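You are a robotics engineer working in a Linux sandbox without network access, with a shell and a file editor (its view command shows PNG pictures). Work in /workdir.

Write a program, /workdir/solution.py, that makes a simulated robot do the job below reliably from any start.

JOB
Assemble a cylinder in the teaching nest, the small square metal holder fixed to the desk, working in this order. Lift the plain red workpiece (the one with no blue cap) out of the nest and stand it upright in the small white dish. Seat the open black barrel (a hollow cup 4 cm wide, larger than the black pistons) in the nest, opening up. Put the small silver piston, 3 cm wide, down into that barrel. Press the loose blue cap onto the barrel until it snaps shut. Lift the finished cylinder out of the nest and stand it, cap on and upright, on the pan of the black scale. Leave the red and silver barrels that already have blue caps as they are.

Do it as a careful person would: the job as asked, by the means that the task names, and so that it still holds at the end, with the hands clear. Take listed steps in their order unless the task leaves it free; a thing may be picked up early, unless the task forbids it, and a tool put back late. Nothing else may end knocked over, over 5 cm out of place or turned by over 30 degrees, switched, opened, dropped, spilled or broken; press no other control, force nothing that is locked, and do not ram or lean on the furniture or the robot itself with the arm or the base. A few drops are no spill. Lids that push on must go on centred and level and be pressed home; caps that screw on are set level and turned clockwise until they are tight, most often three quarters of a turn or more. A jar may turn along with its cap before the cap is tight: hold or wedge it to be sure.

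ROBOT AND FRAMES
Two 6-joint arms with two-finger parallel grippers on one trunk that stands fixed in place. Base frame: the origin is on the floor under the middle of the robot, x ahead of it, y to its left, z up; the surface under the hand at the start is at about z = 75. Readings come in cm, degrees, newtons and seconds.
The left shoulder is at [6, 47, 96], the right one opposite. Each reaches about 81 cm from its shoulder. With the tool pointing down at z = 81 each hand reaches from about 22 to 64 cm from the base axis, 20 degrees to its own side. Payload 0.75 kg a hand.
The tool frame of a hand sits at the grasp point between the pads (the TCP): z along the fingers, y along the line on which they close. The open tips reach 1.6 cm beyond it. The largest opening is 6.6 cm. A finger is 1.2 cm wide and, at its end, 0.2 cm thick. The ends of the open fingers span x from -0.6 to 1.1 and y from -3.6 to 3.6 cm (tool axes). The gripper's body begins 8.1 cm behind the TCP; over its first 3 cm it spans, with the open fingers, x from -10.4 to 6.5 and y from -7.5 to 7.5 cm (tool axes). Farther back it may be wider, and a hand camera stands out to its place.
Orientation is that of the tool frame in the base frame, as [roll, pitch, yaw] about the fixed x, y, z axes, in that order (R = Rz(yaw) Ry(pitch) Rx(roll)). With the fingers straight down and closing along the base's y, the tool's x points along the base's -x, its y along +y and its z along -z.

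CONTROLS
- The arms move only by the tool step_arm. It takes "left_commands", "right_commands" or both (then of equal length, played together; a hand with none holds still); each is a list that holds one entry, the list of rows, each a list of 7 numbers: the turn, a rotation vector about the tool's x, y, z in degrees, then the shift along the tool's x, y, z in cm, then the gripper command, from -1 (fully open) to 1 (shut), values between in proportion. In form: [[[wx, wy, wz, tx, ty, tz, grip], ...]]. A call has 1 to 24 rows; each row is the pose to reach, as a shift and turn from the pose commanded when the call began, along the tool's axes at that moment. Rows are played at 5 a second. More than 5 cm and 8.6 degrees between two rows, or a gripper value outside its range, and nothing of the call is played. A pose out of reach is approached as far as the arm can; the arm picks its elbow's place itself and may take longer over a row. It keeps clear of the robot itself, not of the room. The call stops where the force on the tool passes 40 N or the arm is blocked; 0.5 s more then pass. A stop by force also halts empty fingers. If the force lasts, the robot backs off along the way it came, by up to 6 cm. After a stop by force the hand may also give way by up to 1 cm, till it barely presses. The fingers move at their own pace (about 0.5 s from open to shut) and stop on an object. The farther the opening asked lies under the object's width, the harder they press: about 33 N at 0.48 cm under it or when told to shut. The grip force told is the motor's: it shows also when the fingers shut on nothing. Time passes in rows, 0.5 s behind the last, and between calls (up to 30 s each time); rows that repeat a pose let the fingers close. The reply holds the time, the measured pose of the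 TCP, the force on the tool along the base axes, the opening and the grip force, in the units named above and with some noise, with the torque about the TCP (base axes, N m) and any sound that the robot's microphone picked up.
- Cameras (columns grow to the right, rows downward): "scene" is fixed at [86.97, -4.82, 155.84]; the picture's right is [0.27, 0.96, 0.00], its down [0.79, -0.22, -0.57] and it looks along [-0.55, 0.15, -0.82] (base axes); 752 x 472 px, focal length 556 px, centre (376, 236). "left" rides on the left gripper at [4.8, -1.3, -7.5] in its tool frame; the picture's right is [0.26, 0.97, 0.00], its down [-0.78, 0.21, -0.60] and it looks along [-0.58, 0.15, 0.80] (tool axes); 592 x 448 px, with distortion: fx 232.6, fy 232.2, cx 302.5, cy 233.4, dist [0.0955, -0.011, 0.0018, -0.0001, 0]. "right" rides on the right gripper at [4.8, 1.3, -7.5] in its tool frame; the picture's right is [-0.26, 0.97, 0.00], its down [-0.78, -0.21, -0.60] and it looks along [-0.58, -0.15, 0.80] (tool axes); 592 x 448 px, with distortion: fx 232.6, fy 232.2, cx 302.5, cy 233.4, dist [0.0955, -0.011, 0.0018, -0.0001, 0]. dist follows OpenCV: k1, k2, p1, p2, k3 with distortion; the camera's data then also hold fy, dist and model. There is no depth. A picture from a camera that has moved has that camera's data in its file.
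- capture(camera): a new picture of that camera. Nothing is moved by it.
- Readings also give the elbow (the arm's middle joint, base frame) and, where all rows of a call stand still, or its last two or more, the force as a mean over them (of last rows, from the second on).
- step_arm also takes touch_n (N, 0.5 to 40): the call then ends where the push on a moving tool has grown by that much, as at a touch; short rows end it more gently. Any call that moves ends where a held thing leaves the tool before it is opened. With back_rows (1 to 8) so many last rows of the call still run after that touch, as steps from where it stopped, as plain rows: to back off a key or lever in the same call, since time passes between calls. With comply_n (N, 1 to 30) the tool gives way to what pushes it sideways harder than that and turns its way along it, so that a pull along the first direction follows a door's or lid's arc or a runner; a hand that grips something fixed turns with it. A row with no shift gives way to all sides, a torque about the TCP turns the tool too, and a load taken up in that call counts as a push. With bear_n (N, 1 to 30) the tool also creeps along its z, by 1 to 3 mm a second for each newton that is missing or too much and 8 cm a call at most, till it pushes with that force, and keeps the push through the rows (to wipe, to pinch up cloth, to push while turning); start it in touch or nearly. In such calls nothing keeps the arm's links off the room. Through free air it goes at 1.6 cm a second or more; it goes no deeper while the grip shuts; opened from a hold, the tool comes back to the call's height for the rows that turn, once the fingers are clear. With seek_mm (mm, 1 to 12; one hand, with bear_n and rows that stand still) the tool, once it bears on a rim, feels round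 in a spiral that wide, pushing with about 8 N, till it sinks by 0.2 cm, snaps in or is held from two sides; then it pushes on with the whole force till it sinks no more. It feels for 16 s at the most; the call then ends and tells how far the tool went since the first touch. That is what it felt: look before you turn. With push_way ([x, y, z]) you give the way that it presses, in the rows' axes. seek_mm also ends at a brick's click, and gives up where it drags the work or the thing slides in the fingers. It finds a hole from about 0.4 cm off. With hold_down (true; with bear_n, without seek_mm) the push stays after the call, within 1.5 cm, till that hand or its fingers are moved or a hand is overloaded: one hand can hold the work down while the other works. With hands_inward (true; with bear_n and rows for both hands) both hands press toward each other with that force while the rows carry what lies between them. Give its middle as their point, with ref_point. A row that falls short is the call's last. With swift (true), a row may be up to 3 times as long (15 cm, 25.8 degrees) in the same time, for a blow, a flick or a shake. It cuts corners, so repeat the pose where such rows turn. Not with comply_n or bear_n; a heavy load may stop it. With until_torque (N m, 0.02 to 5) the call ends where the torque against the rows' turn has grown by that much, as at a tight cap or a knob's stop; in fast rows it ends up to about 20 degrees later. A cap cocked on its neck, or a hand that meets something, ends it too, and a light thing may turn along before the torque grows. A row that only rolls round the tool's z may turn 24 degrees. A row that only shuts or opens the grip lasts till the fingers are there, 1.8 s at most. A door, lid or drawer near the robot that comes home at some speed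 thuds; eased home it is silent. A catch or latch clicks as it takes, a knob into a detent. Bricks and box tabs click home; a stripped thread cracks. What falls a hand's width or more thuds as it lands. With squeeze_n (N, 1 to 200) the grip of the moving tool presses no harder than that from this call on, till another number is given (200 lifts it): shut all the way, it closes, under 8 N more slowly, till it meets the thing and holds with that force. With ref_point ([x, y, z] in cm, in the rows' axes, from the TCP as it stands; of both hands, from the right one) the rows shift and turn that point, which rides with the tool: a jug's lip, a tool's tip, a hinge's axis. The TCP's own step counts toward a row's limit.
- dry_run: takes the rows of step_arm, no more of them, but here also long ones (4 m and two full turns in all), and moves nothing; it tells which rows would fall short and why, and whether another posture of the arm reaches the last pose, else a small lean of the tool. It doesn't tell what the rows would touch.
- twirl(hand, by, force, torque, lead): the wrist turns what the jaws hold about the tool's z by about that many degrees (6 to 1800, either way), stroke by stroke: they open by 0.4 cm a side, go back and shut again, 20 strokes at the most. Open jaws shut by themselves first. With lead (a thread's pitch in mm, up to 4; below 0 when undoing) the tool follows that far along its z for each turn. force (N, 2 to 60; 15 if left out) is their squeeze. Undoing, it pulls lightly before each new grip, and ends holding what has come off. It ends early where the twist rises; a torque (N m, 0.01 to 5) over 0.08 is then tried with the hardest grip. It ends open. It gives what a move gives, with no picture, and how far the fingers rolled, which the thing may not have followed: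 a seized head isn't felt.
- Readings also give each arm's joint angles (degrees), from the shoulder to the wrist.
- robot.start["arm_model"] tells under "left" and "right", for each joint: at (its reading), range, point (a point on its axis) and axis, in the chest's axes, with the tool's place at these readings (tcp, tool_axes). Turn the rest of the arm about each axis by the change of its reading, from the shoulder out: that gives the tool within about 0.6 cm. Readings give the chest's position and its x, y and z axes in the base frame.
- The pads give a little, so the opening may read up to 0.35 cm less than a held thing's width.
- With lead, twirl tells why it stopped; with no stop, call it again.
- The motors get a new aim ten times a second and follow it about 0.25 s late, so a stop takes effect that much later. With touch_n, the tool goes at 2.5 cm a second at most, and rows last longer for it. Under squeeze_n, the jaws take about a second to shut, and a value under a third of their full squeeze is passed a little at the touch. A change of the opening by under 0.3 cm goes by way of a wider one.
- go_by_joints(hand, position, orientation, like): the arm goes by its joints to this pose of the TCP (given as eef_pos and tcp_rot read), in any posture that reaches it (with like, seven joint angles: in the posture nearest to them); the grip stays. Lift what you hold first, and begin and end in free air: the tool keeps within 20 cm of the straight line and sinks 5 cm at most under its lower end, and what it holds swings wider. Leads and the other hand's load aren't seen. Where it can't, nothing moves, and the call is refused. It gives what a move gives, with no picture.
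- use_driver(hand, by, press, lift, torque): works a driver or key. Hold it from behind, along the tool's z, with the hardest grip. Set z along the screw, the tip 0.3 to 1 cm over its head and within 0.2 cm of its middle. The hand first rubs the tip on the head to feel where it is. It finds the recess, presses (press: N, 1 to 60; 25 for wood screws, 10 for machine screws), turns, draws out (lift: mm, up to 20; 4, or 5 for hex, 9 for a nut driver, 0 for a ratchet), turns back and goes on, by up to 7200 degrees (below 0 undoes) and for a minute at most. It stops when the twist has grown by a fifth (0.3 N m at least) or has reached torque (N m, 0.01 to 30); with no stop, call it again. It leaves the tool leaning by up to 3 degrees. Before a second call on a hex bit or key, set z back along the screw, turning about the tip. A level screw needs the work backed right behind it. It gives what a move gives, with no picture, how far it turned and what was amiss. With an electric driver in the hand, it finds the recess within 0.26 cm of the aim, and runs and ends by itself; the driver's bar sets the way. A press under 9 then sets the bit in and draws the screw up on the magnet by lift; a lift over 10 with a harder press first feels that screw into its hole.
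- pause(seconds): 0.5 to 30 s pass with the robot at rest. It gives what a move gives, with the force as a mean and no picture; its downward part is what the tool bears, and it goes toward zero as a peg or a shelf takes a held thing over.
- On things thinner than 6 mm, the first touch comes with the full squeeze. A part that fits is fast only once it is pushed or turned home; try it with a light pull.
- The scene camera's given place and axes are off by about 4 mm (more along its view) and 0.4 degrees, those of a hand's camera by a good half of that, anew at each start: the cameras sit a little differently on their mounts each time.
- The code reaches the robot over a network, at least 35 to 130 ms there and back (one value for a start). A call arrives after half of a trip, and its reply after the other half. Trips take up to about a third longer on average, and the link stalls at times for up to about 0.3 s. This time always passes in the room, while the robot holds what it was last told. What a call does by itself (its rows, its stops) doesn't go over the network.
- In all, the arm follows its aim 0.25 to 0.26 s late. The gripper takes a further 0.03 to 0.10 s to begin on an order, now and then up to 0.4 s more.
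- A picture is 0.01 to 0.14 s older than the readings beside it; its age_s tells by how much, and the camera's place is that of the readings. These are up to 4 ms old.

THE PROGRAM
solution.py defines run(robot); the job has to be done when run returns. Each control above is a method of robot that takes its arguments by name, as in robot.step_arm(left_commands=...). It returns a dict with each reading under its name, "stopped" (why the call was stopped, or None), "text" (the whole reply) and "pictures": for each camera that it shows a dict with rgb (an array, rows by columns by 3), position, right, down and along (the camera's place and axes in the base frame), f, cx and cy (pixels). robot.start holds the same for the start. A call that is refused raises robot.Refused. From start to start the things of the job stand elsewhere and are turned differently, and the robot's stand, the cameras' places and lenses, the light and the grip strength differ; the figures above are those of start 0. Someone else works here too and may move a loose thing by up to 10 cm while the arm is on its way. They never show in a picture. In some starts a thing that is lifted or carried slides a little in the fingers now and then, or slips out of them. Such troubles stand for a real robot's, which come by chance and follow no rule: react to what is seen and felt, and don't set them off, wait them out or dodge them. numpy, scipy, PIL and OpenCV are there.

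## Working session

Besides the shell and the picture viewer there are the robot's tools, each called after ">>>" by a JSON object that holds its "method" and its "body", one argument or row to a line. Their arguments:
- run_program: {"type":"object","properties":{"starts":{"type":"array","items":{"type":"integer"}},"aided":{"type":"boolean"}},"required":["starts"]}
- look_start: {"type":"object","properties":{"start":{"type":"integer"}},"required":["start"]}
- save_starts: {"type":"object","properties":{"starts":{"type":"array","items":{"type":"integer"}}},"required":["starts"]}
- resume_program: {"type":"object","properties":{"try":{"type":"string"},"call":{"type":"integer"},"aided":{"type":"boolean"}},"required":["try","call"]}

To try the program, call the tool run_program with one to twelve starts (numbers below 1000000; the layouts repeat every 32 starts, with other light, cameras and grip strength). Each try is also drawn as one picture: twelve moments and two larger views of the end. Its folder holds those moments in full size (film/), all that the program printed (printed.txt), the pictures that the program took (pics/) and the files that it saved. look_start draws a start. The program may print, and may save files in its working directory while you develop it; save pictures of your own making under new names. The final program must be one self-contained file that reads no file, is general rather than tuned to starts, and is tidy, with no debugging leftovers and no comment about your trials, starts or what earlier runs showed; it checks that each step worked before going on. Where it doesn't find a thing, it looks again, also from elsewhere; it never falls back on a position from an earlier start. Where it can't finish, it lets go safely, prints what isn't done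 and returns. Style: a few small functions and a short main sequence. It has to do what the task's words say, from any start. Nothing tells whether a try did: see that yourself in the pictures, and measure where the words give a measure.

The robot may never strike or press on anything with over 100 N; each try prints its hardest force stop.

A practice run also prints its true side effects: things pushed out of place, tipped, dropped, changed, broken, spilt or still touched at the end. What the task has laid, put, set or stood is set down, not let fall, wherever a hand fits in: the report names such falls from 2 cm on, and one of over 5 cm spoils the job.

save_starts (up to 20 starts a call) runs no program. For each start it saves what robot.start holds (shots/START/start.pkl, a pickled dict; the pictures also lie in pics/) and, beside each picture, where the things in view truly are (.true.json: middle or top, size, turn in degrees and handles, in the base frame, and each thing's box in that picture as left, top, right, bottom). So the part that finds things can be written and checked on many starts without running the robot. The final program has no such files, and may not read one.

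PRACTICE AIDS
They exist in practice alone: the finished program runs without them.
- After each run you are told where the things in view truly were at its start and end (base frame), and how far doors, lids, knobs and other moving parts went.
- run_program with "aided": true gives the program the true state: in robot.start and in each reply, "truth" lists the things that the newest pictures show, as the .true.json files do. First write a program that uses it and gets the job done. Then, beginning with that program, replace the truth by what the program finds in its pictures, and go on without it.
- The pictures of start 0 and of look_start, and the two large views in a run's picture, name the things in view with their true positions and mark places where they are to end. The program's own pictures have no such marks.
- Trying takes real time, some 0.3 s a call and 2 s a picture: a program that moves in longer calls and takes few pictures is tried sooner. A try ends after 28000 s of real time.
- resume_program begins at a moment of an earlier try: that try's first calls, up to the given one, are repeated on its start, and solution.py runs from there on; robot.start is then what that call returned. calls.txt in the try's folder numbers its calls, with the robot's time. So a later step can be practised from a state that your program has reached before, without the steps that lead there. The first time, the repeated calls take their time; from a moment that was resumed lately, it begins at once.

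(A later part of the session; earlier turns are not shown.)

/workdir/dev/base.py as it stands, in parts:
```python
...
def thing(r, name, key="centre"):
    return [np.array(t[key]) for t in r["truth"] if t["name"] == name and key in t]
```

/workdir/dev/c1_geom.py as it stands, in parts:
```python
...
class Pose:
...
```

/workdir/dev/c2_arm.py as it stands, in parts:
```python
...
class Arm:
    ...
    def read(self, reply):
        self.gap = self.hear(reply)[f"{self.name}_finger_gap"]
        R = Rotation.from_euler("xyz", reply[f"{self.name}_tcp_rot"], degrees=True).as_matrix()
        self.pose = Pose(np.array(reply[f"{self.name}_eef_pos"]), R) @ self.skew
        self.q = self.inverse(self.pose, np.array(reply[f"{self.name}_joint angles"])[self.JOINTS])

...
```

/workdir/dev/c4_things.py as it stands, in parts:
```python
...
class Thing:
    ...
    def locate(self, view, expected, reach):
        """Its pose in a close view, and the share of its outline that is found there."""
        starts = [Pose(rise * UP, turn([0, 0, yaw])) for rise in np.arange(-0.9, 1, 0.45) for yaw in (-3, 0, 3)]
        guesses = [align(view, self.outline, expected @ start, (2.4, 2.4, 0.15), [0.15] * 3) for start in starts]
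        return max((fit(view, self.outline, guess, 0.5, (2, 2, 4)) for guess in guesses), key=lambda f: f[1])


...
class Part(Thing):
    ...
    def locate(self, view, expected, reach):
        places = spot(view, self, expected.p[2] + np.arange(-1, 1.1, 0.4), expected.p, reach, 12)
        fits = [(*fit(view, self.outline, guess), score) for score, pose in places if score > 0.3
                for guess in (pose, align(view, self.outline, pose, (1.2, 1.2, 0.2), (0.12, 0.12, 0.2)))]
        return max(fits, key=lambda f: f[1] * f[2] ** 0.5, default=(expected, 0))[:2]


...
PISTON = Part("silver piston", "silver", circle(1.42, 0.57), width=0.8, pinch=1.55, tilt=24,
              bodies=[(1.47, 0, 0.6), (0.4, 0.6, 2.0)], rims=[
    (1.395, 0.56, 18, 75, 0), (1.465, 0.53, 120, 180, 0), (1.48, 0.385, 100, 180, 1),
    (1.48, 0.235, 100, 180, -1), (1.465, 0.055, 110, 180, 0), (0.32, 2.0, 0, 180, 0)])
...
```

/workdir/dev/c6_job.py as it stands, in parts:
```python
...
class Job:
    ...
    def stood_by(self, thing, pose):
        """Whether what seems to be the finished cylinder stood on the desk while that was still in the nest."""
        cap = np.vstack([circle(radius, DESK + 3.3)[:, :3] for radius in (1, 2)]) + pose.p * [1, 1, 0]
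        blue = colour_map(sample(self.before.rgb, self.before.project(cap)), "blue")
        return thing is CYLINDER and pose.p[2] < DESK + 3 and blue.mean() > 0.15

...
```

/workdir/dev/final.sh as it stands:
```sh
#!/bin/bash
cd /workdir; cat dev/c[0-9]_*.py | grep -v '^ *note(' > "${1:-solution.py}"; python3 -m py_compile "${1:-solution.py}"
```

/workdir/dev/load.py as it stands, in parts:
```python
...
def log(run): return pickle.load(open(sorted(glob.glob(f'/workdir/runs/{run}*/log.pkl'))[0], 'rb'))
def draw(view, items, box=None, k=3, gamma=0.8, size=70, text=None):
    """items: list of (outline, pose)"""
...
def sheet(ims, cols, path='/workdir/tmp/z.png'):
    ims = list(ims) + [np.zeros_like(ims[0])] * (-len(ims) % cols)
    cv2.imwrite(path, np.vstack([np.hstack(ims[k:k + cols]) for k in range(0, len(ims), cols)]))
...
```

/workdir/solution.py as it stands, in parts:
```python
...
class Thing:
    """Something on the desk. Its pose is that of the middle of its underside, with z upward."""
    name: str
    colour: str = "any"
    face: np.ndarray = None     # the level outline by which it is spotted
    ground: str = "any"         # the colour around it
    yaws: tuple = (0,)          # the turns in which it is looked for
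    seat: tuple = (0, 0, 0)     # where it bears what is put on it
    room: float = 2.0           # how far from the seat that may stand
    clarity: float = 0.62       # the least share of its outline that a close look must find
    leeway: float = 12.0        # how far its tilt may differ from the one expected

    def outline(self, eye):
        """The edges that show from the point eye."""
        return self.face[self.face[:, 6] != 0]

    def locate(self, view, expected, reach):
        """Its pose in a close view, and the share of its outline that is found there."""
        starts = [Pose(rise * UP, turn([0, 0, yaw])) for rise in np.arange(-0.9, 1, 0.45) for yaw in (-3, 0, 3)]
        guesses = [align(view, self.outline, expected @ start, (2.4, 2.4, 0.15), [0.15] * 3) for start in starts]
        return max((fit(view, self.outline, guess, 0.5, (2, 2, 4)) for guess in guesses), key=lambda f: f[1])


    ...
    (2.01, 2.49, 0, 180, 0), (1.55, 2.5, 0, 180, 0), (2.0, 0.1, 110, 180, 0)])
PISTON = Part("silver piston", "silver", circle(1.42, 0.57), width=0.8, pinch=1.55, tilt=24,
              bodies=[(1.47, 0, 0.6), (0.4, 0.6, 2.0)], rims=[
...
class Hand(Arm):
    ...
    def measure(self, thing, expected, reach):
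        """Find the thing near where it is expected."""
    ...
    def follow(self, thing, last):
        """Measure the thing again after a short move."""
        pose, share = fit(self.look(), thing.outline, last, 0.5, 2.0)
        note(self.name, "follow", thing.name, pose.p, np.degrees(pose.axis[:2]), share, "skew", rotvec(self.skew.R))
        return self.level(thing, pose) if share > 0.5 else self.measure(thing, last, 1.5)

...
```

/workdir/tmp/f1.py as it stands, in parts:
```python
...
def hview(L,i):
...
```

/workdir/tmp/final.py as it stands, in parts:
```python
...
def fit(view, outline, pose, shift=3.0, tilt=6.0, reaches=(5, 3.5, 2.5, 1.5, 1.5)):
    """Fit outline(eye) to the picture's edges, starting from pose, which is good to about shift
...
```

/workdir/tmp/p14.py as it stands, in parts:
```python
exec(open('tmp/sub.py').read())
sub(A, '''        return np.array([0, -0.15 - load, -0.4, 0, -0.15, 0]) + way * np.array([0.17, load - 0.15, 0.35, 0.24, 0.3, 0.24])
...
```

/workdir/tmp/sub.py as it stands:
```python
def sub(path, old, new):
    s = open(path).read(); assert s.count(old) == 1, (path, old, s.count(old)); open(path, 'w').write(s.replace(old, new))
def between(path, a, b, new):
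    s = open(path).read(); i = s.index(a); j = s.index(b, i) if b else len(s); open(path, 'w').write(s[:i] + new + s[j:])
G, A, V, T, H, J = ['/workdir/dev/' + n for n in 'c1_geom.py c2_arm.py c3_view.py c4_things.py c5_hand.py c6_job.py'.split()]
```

```bash
cd /workdir && for s in 288 289 294 300; do echo == $s; awk '/plan finished cylinder/{f=1} f' runs/046_start$s/notes.txt | grep "DROP\|held\|sink\|measure" | sed 's/ lead.*//; s/finished cylinder/cyl/' | cut -c1-75 | tr '\n' ';' | cut -c1-1300; echo; done
```

```text
== 288
[245] left measure cyl [48.76  3.61 78.83] [ 0.46 -0.35] 0.77;[255] left held [1.3  0.03 3.11] [-0.38 -0.01 -0.92] 0.78 3.95;[257] left held [1.3  0.01 3.1 ] [-0.38 -0.01 -0.93] 0.82 3.95;[257] left measure scale [57.61 23.06 75.2 ] [0. 0.] 1.0;[258] DROP cyl;[271] left measure cyl [57.67 22.69 76.93] [-3.19  1.35] 0.56;[274] left measure cyl [57.29 23.01 76.97] [ 0.28 -1.05] 0.5;[282] left held [ 0.63 -0.    3.03] [-0.18 -0.   -0.98] 0.7 3.94;[284] left held [0.65 0.01 3.02] [-0.18 -0.   -0.98] 0.72 3.94;[284] left measure scale [57.61 23.06 75.2 ] [0. 0.] 0.89;[287]   sink 3.4;[288]   sink 2.86;[289]   sink 2.18;[290]   sink 2.15;[291]   sink 2.09;[297] left measure cyl [58.31 22.7  76.91] [-2.21  0.88] 0.55;

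== 289
[267] left measure cyl [48.72 -6.13 78.76] [-1.92 -0.03] 0.75;[278] left held [1.56 0.01 2.53] [-0.64 -0.   -0.77] 0.88 3.91;[280] left held [1.57 0.01 2.52] [-0.64 -0.01 -0.77] 0.86 3.91;[280] left measure scale [57.25 13.   75.2 ] [0. 0.] 1.0;[281] DROP cyl;[300] left measure cyl [56.24 13.21 76.53] [ 2.05 -0.28] 0.8;[310] left held [ 1.17 -0.01  3.02] [-0.38  0.   -0.93] 0.85 3.93;[312] left held [ 1.17 -0.01  3.02] [-0.38  0.   -0.93] 0.88 3.93;[312] left measure scale [57.25 13.   75.2 ] [0. 0.] 0.99;[316]   sink 3.47;[317]   sink 2.97;[318]   sink 2.33;[319]   sink 1.82;[320]   sink 1.79;[321]   sink 1.76;[327] left measure cyl [57.66 12.85 76.57] [-0.06 -0.09] 0.81;

== 294
[245] left measure cyl [52.89 -7.09 79.39] [0.01 2.52] 0.83;[259] left held [1.65 0.03 2.5 ] [-0.72 -0.02 -0.7 ] 0.81 3.95;[261] left held [1.66 0.02 2.5 ] [-0.71 -0.02 -0.7 ] 0.82 3.95;[261] left measure scale [61.92 11.56 75.2 ] [0. 0.] 0.99;[262] DROP cyl;[279] left measure cyl [62.33 11.93 77.32] [-1.55  0.05] 0.64;[292] left held [ 1.64 -0.02  2.89] [-0.56  0.   -0.83] 0.88 3.93;[294] left held [ 1.64 -0.01  2.89] [-0.56  0.   -0.83] 0.9 3.93;[294] left measure scale [61.92 11.56 75.2 ] [0. 0.] 1.0;[298]   sink 3.45;[299]   sink 2.74;[300]   sink 2.56;[301]   sink 2.53;[306] left measure cyl [62.41 11.55 77.41] [-2.03 -0.72] 0.67;

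== 300
[278] left measure cyl [43.5  -2.25 79.19] [-3.2  -0.56] 0.8;[290] left held [1.03 0.01 2.97] [-0.36 -0.   -0.93] 0.8 3.94;[292] left held [1.04 0.01 2.96] [-0.36  0.   -0.93] 0.86 3.94;[292] left measure scale [50.06 17.31 75.2 ] [0. 0.] 1.0;[293] DROP cyl;[305] left measure cyl [50.51 18.06 76.73] [-2.34 -2.06] 0.6;[310] left measure cyl [49.99 17.65 76.86] [ 4.38 -0.25] 0.64;[316] left held [0.36 0.03 3.1 ] [-0.06 -0.   -1.  ] 0.72 3.9;[318] left held [0.38 0.03 3.09] [-0.07 -0.01 -1.  ] 0.75 3.9;[318] left measure scale [50.06 17.31 75.2 ] [0. 0.] 0.76;[322]   sink 3.55;[323]   sink 3.08;[324]   sink 2.45;[325]   sink 1.98;[326]   sink 1.92;[332] left measure cyl [50.64 17.26 76.79] [-3.71  0.97] 0.63;
```

```bash
cd /workdir && awk '/plan silver piston/{f=1} /plan loose/{f=0} f' runs/046_start300/notes.txt | grep -v steer | cut -c1-140 | head -24; python3 - <<'E'
import pickle
L=pickle.load(open('runs/046_start300/log.pkl','rb'))
for i in range(176,208):
    r=L[i]['r']; t=[ (x['centre'],x.get('tilt')) for x in r.get('truth') or [] if x['name']=='silver piston']
    if L[i]['call']=='capture' and t or 185<=i<=189: print(i,L[i]['call'],r.get('right_finger_gap'),r.get('right_gripper_force'),t)
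E
```

```text
[176] plan silver piston right [(4.6, 40, [36.0, 52.0, 71.0, 41.0, 30.0, -65.0]), (0.5, 16, [52.0, 46.0, 62.0, -3.0, 58.0, 4.0])]
[179] right measure silver piston [53.32 -3.8  75.67] [ 0.61 -2.78] 0.59
[181] right follow silver piston [53.65 -3.86 75.43] [ 0.07 -0.04] 0.55 skew [-1.06  0.46 -2.51]
[183] right follow silver piston [53.71 -3.76 75.33] [-0.67 -1.05] 0.58 skew [-1.    0.47 -2.56]
[185] right follow silver piston [53.68 -3.67 75.23] [-0.32 -1.26] 0.58 skew [-1.22  1.69 -2.37]
[185] grasp [ 0.06 -0.04  0.05]
[190] TROUBLE the fingers have not closed on the silver piston
[195] sight silver piston []
[195] sight silver piston [(0.38, 0.38, [53.2, -3.8, 75.2]), (0.21, 0.21, [40.3, 19.8, 75.2]), (0.19, 0.19, [40.2, 16.2, 75.2]), (0.15, 0.15
[195] plan silver piston right [(7.5, 40, [32.0, 57.0, 62.0, 51.0, 45.0, -85.0]), (0.5, 16, [51.0, 42.0, 69.0, -2.0, 49.0, 4.0])]
[197] right measure silver piston [53.92 -3.36 74.56] [1.17 3.99] 0.66
[199] right follow silver piston [54.26 -2.86 74.88] [ 0.14 -0.56] 0.26 skew [-0.47 -1.08 -3.04]
[200] right measure silver piston [54.44 -3.07 74.9 ] [-0.16  0.54] 0.82
[203] right follow silver piston [54.4  -2.97 74.87] [-0.   -0.33] 0.84 skew [-0.62 -1.61 -2.92]
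[205] right follow silver piston [54.43 -2.95 74.86] [0.11 0.04] 0.82 skew [-0.61 -1.28 -2.93]
[207] grasp [-0.07 -0.05 -0.05]
[211] right held [1.3  0.03 2.27] [-0.64 -0.01 -0.77] 0.81 0.64
[213] right held [1.32 0.02 2.2 ] [-0.64 -0.   -0.77] 0.76 0.64
[213] right measure black barrel [43.6  -1.67 78.44] [-1.54  1.81] 0.79
[215] right held [1.34 0.02 2.17] [-0.64 -0.   -0.77] 0.81 0.64
[215] right follow black barrel [43.38 -1.56 78.48] [-0.14  2.37] 0.65 skew [-1.43 -1.48 -2.76]
[217] right held [1.34 0.01 2.17] [-0.64  0.   -0.77] 0.86 0.64
[217] right follow black barrel [43.39 -1.4  78.49] [-0.68  0.28] 0.6 skew [-2.07 -2.16 -2.58]
[221]   sink 1.33 lead [-0.01 -0.52 -0.37 -0.09 -0.51 -0.1 ]
176 capture None None [([54.7, -3.5, 76.4], 0)]
179 capture None None [([54.7, -3.5, 76.4], 0)]
181 capture None None [([54.7, -3.5, 76.4], 0)]
183 capture None None [([54.7, -3.5, 76.4], 0)]
185 capture None None [([54.7, -3.5, 76.4], 0)]
186 step_arm 2.43 0.0 [([54.7, -3.5, 76.4], 0)]
187 step_arm 0.0 23.8 [([54.9, -3.3, 76.4], 0)]
188 step_arm 0.0 24.9 [([54.9, -3.3, 76.4], 0)]
189 step_arm 1.31 0.1 [([54.9, -3.3, 76.4], 0)]
195 capture None None [([54.9, -3.3, 76.4], 0)]
197 capture None None [([54.9, -3.3, 76.4], 0)]
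199 capture None None [([54.9, -3.3, 76.4], 0)]
200 capture None None [([54.9, -3.3, 76.4], 0)]
203 capture None None [([54.9, -3.3, 76.4], 0)]
205 capture None None [([54.9, -3.3, 76.4], 0)]
```

```bash
cd /workdir && cat dev/load.py | head -70; cat tmp/f1.py | head -20; python3 - <<'E'
import glob,re,collections,numpy as np
S=collections.defaultdict(list)
for f in sorted(glob.glob('runs/0[34]*_start*/notes.txt')):
    if f[5:8]<'033': continue
    for l in open(f):
        m=re.match(r'\[(\d+)\] \w+ (measure|follow) ([a-z ]+) \[.*\] \[.*?\] ([\d.]+)',l)
        if m: S[m.group(2),m.group(3)].append((float(m.group(4)),f[5:-10],int(m.group(1))))
for k,v in sorted(S.items()):
    a=np.array([x[0] for x in v]); print(k,len(a),np.percentile(a,[2,5,10,25,50,90]).round(2))
print([x for x in S['measure','silver piston'] if x[0]<0.75])
E
```

```text
import glob, pickle, json, sys, time
def note(*a): pass
for _f in sorted(glob.glob('/workdir/dev/c[0-9]_*.py')): exec(compile(open(_f).read(), _f, 'exec'))
np.set_printoptions(suppress=True, linewidth=200, precision=2)
def start(i): return pickle.load(open(f'/workdir/shots/{i}/start.pkl', 'rb'))
def things(i):
    out = []
    for c in ['scene', 'left', 'right']: out += json.load(open(f'/workdir/shots/{i}/pics/000_{c}.true.json'))['things']
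    return out
def truth(i):
    out = {}
    for t in things(i):
        n = t['name'] + ('' if 'centre' in t else ' top')
        if n == 'blue barrel cap' and t['centre'][2] > 76.5: n = 'capped'
        out[n] = t
    if 'teaching nest on the desk top' in out:
        N = np.array(out['teaching nest on the desk top']['top'])
        for n, d in (('parts scale', (8.5, 19.5, -2.9)), ('silver piston', (11.2, -2, -2.4)), ('blue barrel cap', (16.5, -17.5, -3.25))):
            out.setdefault(n, dict(centre=(N + d).tolist()))
    return out
def log(run): return pickle.load(open(sorted(glob.glob(f'/workdir/runs/{run}*/log.pkl'))[0], 'rb'))
def draw(view, items, box=None, k=3, gamma=0.8, size=70, text=None):
    """items: list of (outline, pose)"""
    pts = [view.project((pose @ o(pose.inv @ view.pose.p)[:, :3])[view.shows(pose @ o(pose.inv @ view.pose.p)[:, :3])]) for o, pose in items]
    c = view.project(items[0][1] @ items[0][0](np.array([9., 0, 9]))[:, :3].mean(0)) if box is None else np.array(box)
    x, y = np.clip(c - size, -390, 500).astype(int)
    im = cv2.copyMakeBorder(view.picture['rgb'], 400, 600, 400, 600, 0)[y + 400:y + 400 + 2 * size, x + 400:x + 400 + 2 * size, ::-1]
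    im = cv2.resize((255 * (im / 255) ** gamma).astype('uint8'), None, fx=k, fy=k, interpolation=cv2.INTER_CUBIC)
    for P, col in zip(pts, [(0, 255, 0), (255, 0, 255), (0, 255, 255)] * 3):
        for q in P: cv2.circle(im, tuple((((q - [x, y] + .5) * k - .5) * 16).round().astype(int)), 12, col, -1, cv2.LINE_AA, 4)
    if text: cv2.putText(im, text, (3, 16), 0, 0.55, (0, 0, 255), 2)
    return im
def sheet(ims, cols, path='/workdir/tmp/z.png'):
    ims = list(ims) + [np.zeros_like(ims[0])] * (-len(ims) % cols)
    cv2.imwrite(path, np.vstack([np.hstack(ims[k:k + cols]) for k in range(0, len(ims), cols)]))
def views(L, name, err=(0, 0, 0)):
    """index -> View of hand camera, tool pose from the camera pose (no skew)"""
    s = L[0]['r']; gap = OPEN; out = {}
    mount = Pose(np.array(s[name + '_eef_pos']), Rotation.from_euler('xyz', s[name + '_tcp_rot'], degrees=True).as_matrix()).inv @ camera_pose(s['pictures'][name])
    for i, l in enumerate(L):
        gap = l['r'].get(name + '_finger_gap', gap)
        if l['call'] == 'capture' and l['kw']['camera'] == name:
            pic = l['r']['pictures'][name]; tool = camera_pose(pic) @ mount.inv
            v = View(pic, tool @ (mount + np.array(err)), tool, gap); v.truth = l['r'].get('truth')
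            out[i] = v
    return out
class _Fake: Refused = KeyError
def joints(L, name):
    """call index -> (commanded joints per row, joints before, joints after, pose after)"""
    r = _Fake(); r.start = L[0]['r']; arm = Arm(r, name); out = {}; cmd = None
    for i, l in enumerate(L[1:], 1):
        q0 = arm.q.copy()
        if l['call'] == 'go_by_joints' and l['kw']['hand'] == name:
            cmd = Pose(np.array(l['kw']['position']), Rotation.from_euler('xyz', l['kw']['orientation'], degrees=True).as_matrix()); arm.read(l['r'])
        elif l['call'] == 'step_arm' and name + '_commands' in l['kw']:
            poses = [cmd @ Pose(np.array(x[3:6]), turn(x[:3])) for x in l['kw'][name + '_commands'][0]]; cmd = poses[-1]
            arm.read(l['r']); qs = []; q = arm.q
            for p in poses[::-1]: q = arm.inverse(p, q); qs.append(q)
            out[i] = (np.array(qs[::-1]), q0, arm.q.copy(), arm.pose)
    return out, arm
exec(open('dev/load.py').read())
def hview(L,i):
    e=L[i]; name=e['kw']['camera']; pic=e['r']['pictures'][name]; s=L[0]['r']
    mount=Pose(np.array(s[name+'_eef_pos']),Rotation.from_euler('xyz',s[name+'_tcp_rot'],degrees=True).as_matrix()).inv@camera_pose(s['pictures'][name])
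    st=L[i]['state']['hands'][name=='right']; sk=L[i-1]['state']['hands'][name=='right']['skew']; tool=camera_pose(pic)@mount.inv@Pose(*sk)
    gap=next(l['r'][name+'_finger_gap'] for l in L[i::-1] if name+'_finger_gap' in l['r'])
    v=View(pic,tool@Pose(*st['eye']),tool,gap); v.truth=e['r'].get('truth')
    if st['part']: v.cover(globals()[st['part']],tool@Pose(*st['held']))
    return v
('follow', 'black barrel') 434 [0.54 0.57 0.6  0.65 0.72 0.84]
('follow', 'finished cylinder') 222 [0.48 0.52 0.64 0.73 0.78 0.84]
('follow', 'loose blue cap') 171 [0.65 0.8  0.82 0.84 0.86 0.9 ]
('follow', 'nest') 124 [0.46 0.52 0.53 0.57 0.61 0.69]
('follow', 'red workpiece') 237 [0.43 0.57 0.62 0.73 0.8  0.87]
('follow', 'silver piston') 174 [0.27 0.33 0.53 0.84 0.89 0.93]
('follow', 'white dish') 134 [0.61 0.66 0.72 0.79 0.83 0.92]
('measure', 'black barrel') 312 [0.52 0.6  0.63 0.68 0.74 0.87]
('measure', 'finished cylinder') 226 [0.   0.   0.24 0.67 0.75 0.82]
('measure', 'loose blue cap') 61 [0.75 0.76 0.77 0.79 0.82 0.87]
('measure', 'nest') 65 [0.49 0.52 0.56 0.59 0.63 0.71]
('measure', 'red workpiece') 169 [0.   0.   0.   0.74 0.82 0.89]
('measure', 'scale') 61 [0.78 0.86 0.89 0.96 1.   1.  ]
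('measure', 'silver piston') 90 [0.3  0.33 0.46 0.7  0.79 0.88]
('measure', 'white dish') 71 [0.68 0.75 0.82 0.88 0.92 0.97]
[(0.69, '033_start128', 83), (0.74, '034_start110', 86), (0.69, '034_start135', 78), (0.66, '034_start140', 94), (0.42, '035_start145', 110), (0.41, '035_start145', 112), (0.3, '035_start145', 140), (0.26, '035_start145', 142), (0.28, '035_start145', 182), (0.32, '035_start145', 184), (0.46, '035_start145', 238), (0.46, '035_start145', 240), (0.33, '035_start145', 272), (0.34, '035_start145', 274), (0.5, '035_start145', 293), (0.53, '035_start145', 295), (0.7, '035_start145', 312), (0.51, '035_start146', 78), (0.67, '035_start147', 75), (0.73, '040_start29', 81), (0.7, '043_start29', 81), (0.7, '043_start61', 75), (0.71, '045_start264', 76), (0.72, '045_start271', 77), (0.66, '046_start288', 166), (0.59, '046_start300', 179), (0.66, '046_start300', 197)]
```

```bash
cd /workdir && python3 - <<'E'
import glob,re
for f in sorted(glob.glob('runs/0[34]*_start*/notes.txt')):
    if f[5:8]<'033' or '145' in f: continue
    t=[m.group(1)[0]+m.group(2) for l in open(f) if (m:=re.match(r'\[\d+\] \w+ (measure|follow) silver piston \[.*\] \[.*?\] ([\d.]+)',l))]
    if t and min(float(x[1:]) for x in t)<0.72: print(f[5:-10],' '.join(t))
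E
cat > tmp/r1.py <<'E'
exec(open('tmp/f1.py').read())
L=log('046_start300'); ims=[]
for i,p in ((179,[53.32,-3.8,75.67]),(181,[53.65,-3.86,75.43]),(183,[53.71,-3.76,75.33]),(185,[53.68,-3.67,75.23]),(197,[53.92,-3.36,74.56])):
    v=hview(L,i); pose,sh=fit(v,PISTON.outline,Pose(np.array(p)),0.05,2,(1.5,))
    ims.append(draw(v,[(PISTON.outline,pose)],size=45,k=4,text=f'{i} {sh:.2f}'))
    t=time.time(); b,s=PISTON.locate(v,Pose(np.array(p)),1.5); print(i,b.p,s,time.time()-t)
    ims.append(draw(v,[(PISTON.outline,b)],size=45,k=4,text=f'{i} loc {s:.2f}'))
sheet(ims[0::2]+ims[1::2],5)
E
python3 tmp/r1.py
```

```text
033_start1 m0.77 f0.33 m0.85 f0.88 f0.92
033_start109 m0.91 f0.58 f0.52 f0.47 m0.85
033_start112 m0.83 f0.31 m0.89 f0.91 f0.92
033_start128 m0.69 f0.82 f0.87 f0.84
033_start98 m0.8 f0.32 m0.84 f0.89 f0.89
034_start112 m0.83 f0.3 m0.89 f0.92 f0.93
034_start131 m0.84 f0.34 m0.89 f0.93 f0.92
034_start135 m0.69 f0.82 f0.82 f0.77
034_start136 m0.8 f0.59 f0.9 f0.91
034_start139 m0.76 f0.26 m0.89 f0.91 f0.86
034_start140 m0.66 f0.84 f0.86 f0.88
035_start146 m0.51 f0.63 f0.9 f0.78
035_start147 m0.67 f0.69 f0.78 f0.81
035_start164 m0.88 f0.3 m0.89 f0.92 f0.93
040_start24 m0.77 f0.23 m0.85 f0.86 f0.91
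043_start22 m0.84 f0.35 m0.88 f0.9 f0.92
043_start24 m0.78 f0.29 m0.85 f0.87 f0.92
043_start29 m0.7 f0.82 f0.88 f0.91
043_start61 m0.7 f0.8 f0.87 f0.88
045_start264 m0.71 f0.52 f0.47 m0.84 f0.84
045_start267 m0.82 f0.39 m0.87 f0.91 f0.89
045_start269 m0.83 f0.24 m0.91 f0.93 f0.87
045_start272 m0.87 f0.33 m0.91 f0.92 f0.93
046_start288 m0.66 f0.77 f0.83 f0.82
046_start300 m0.59 f0.55 f0.58 f0.58 m0.66 f0.26 m0.82 f0.84 f0.82
179 [53.77 -2.78 74.98] 0.6258132975416812 1.0923213958740234
181 [54.   -3.16 74.9 ] 0.7910374060186807 1.073105812072754
183 [54.04 -3.03 74.92] 0.7671793260149684 1.0829946994781494
185 [53.68 -3.67 75.23] 0 0.05723881721496582
197 [53.92 -3.35 74.55] 0.6646551318218646 0.8931453227996826
```

View /workdir/tmp/z.png

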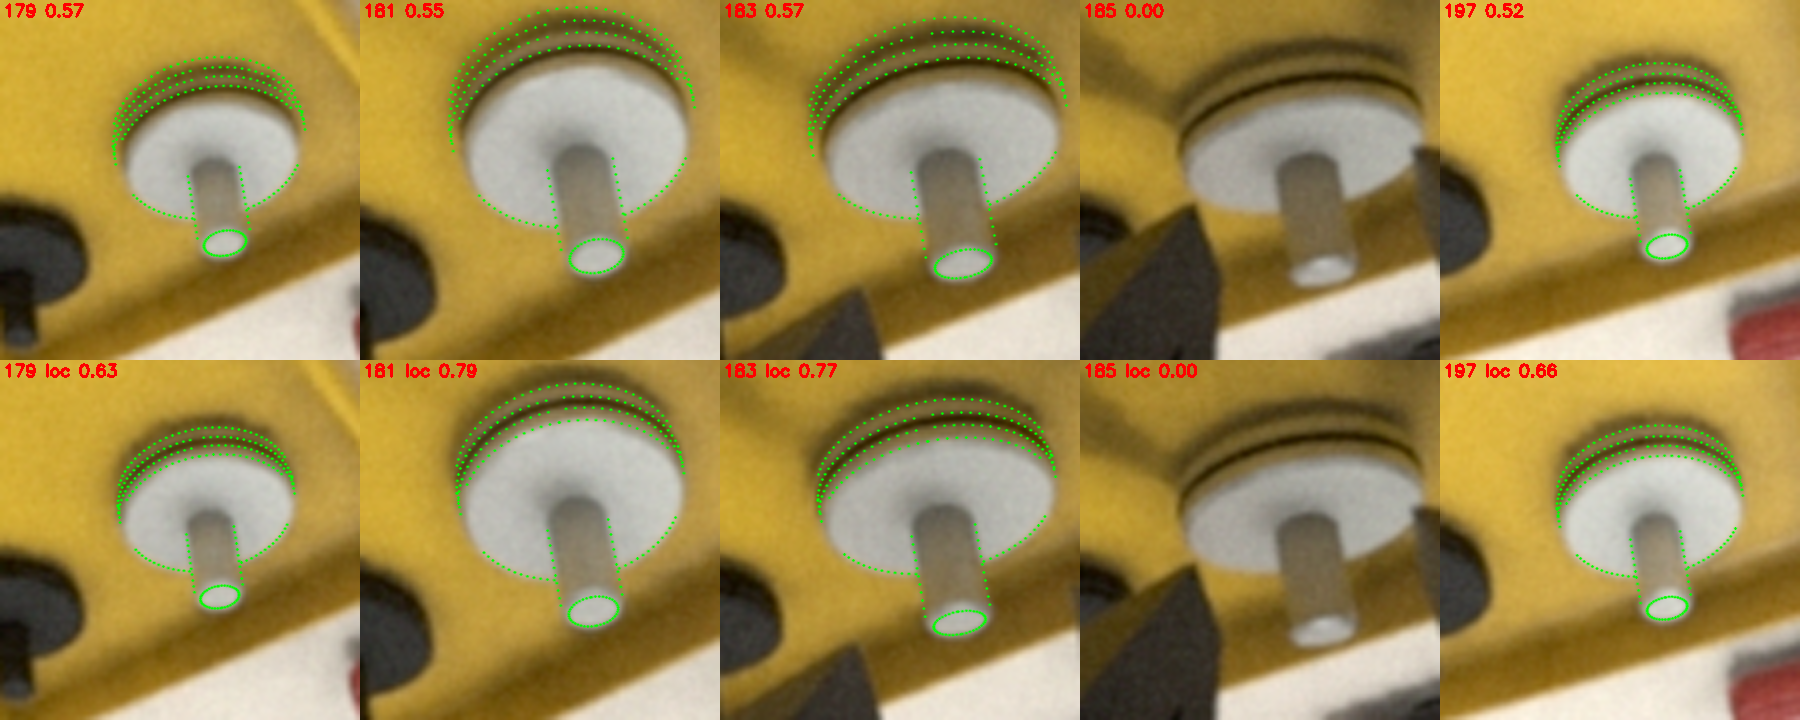

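```bash
cd /workdir && python3 - <<'E'
exec(open('tmp/sub.py').read())
sub(T,'''    leeway: float = 12.0        # how far''','''    certainty: float = 0.5      # under this share a fit may have caught on a shadow, and it is sought anew
    leeway: float = 12.0        # how far''')
sub(T,'width=0.8, pinch=1.55, tilt=24,','width=0.8, pinch=1.55, tilt=24, certainty=0.7,')
sub(H,'if share > 0.5 else self.measure(thing, last, 1.5)','if share > thing.certainty else self.measure(thing, last, 1.5)')
E
sh dev/final.sh; python3 tmp/lint.py solution.py; awk 'length>120' solution.py | wc -l; diff dev/old/final044.py solution.py
```

```text
long fit 25
long likeness 23
unused def run
unused var outline eye
unused var locate reach
unused var locate reach
0
464a465
>     certainty: float = 0.5      # under this share a fit may have caught on a shadow, and it is sought anew
590c591
< PISTON = Part("silver piston", "silver", circle(1.42, 0.57), width=0.8, pinch=1.55, tilt=24,
---
> PISTON = Part("silver piston", "silver", circle(1.42, 0.57), width=0.8, pinch=1.55, tilt=24, certainty=0.7,
832c833
<         return self.level(thing, pose) if share > 0.5 else self.measure(thing, last, 1.5)
---
>         return self.level(thing, pose) if share > thing.certainty else self.measure(thing, last, 1.5)
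1272a1274,1275
>             if place is Hand.set_down and any(hand.part and not hand.holding for hand in self.hands):
>                 self.delivery = None        # what has fallen is to be set down anew, even if it landed in its place
```

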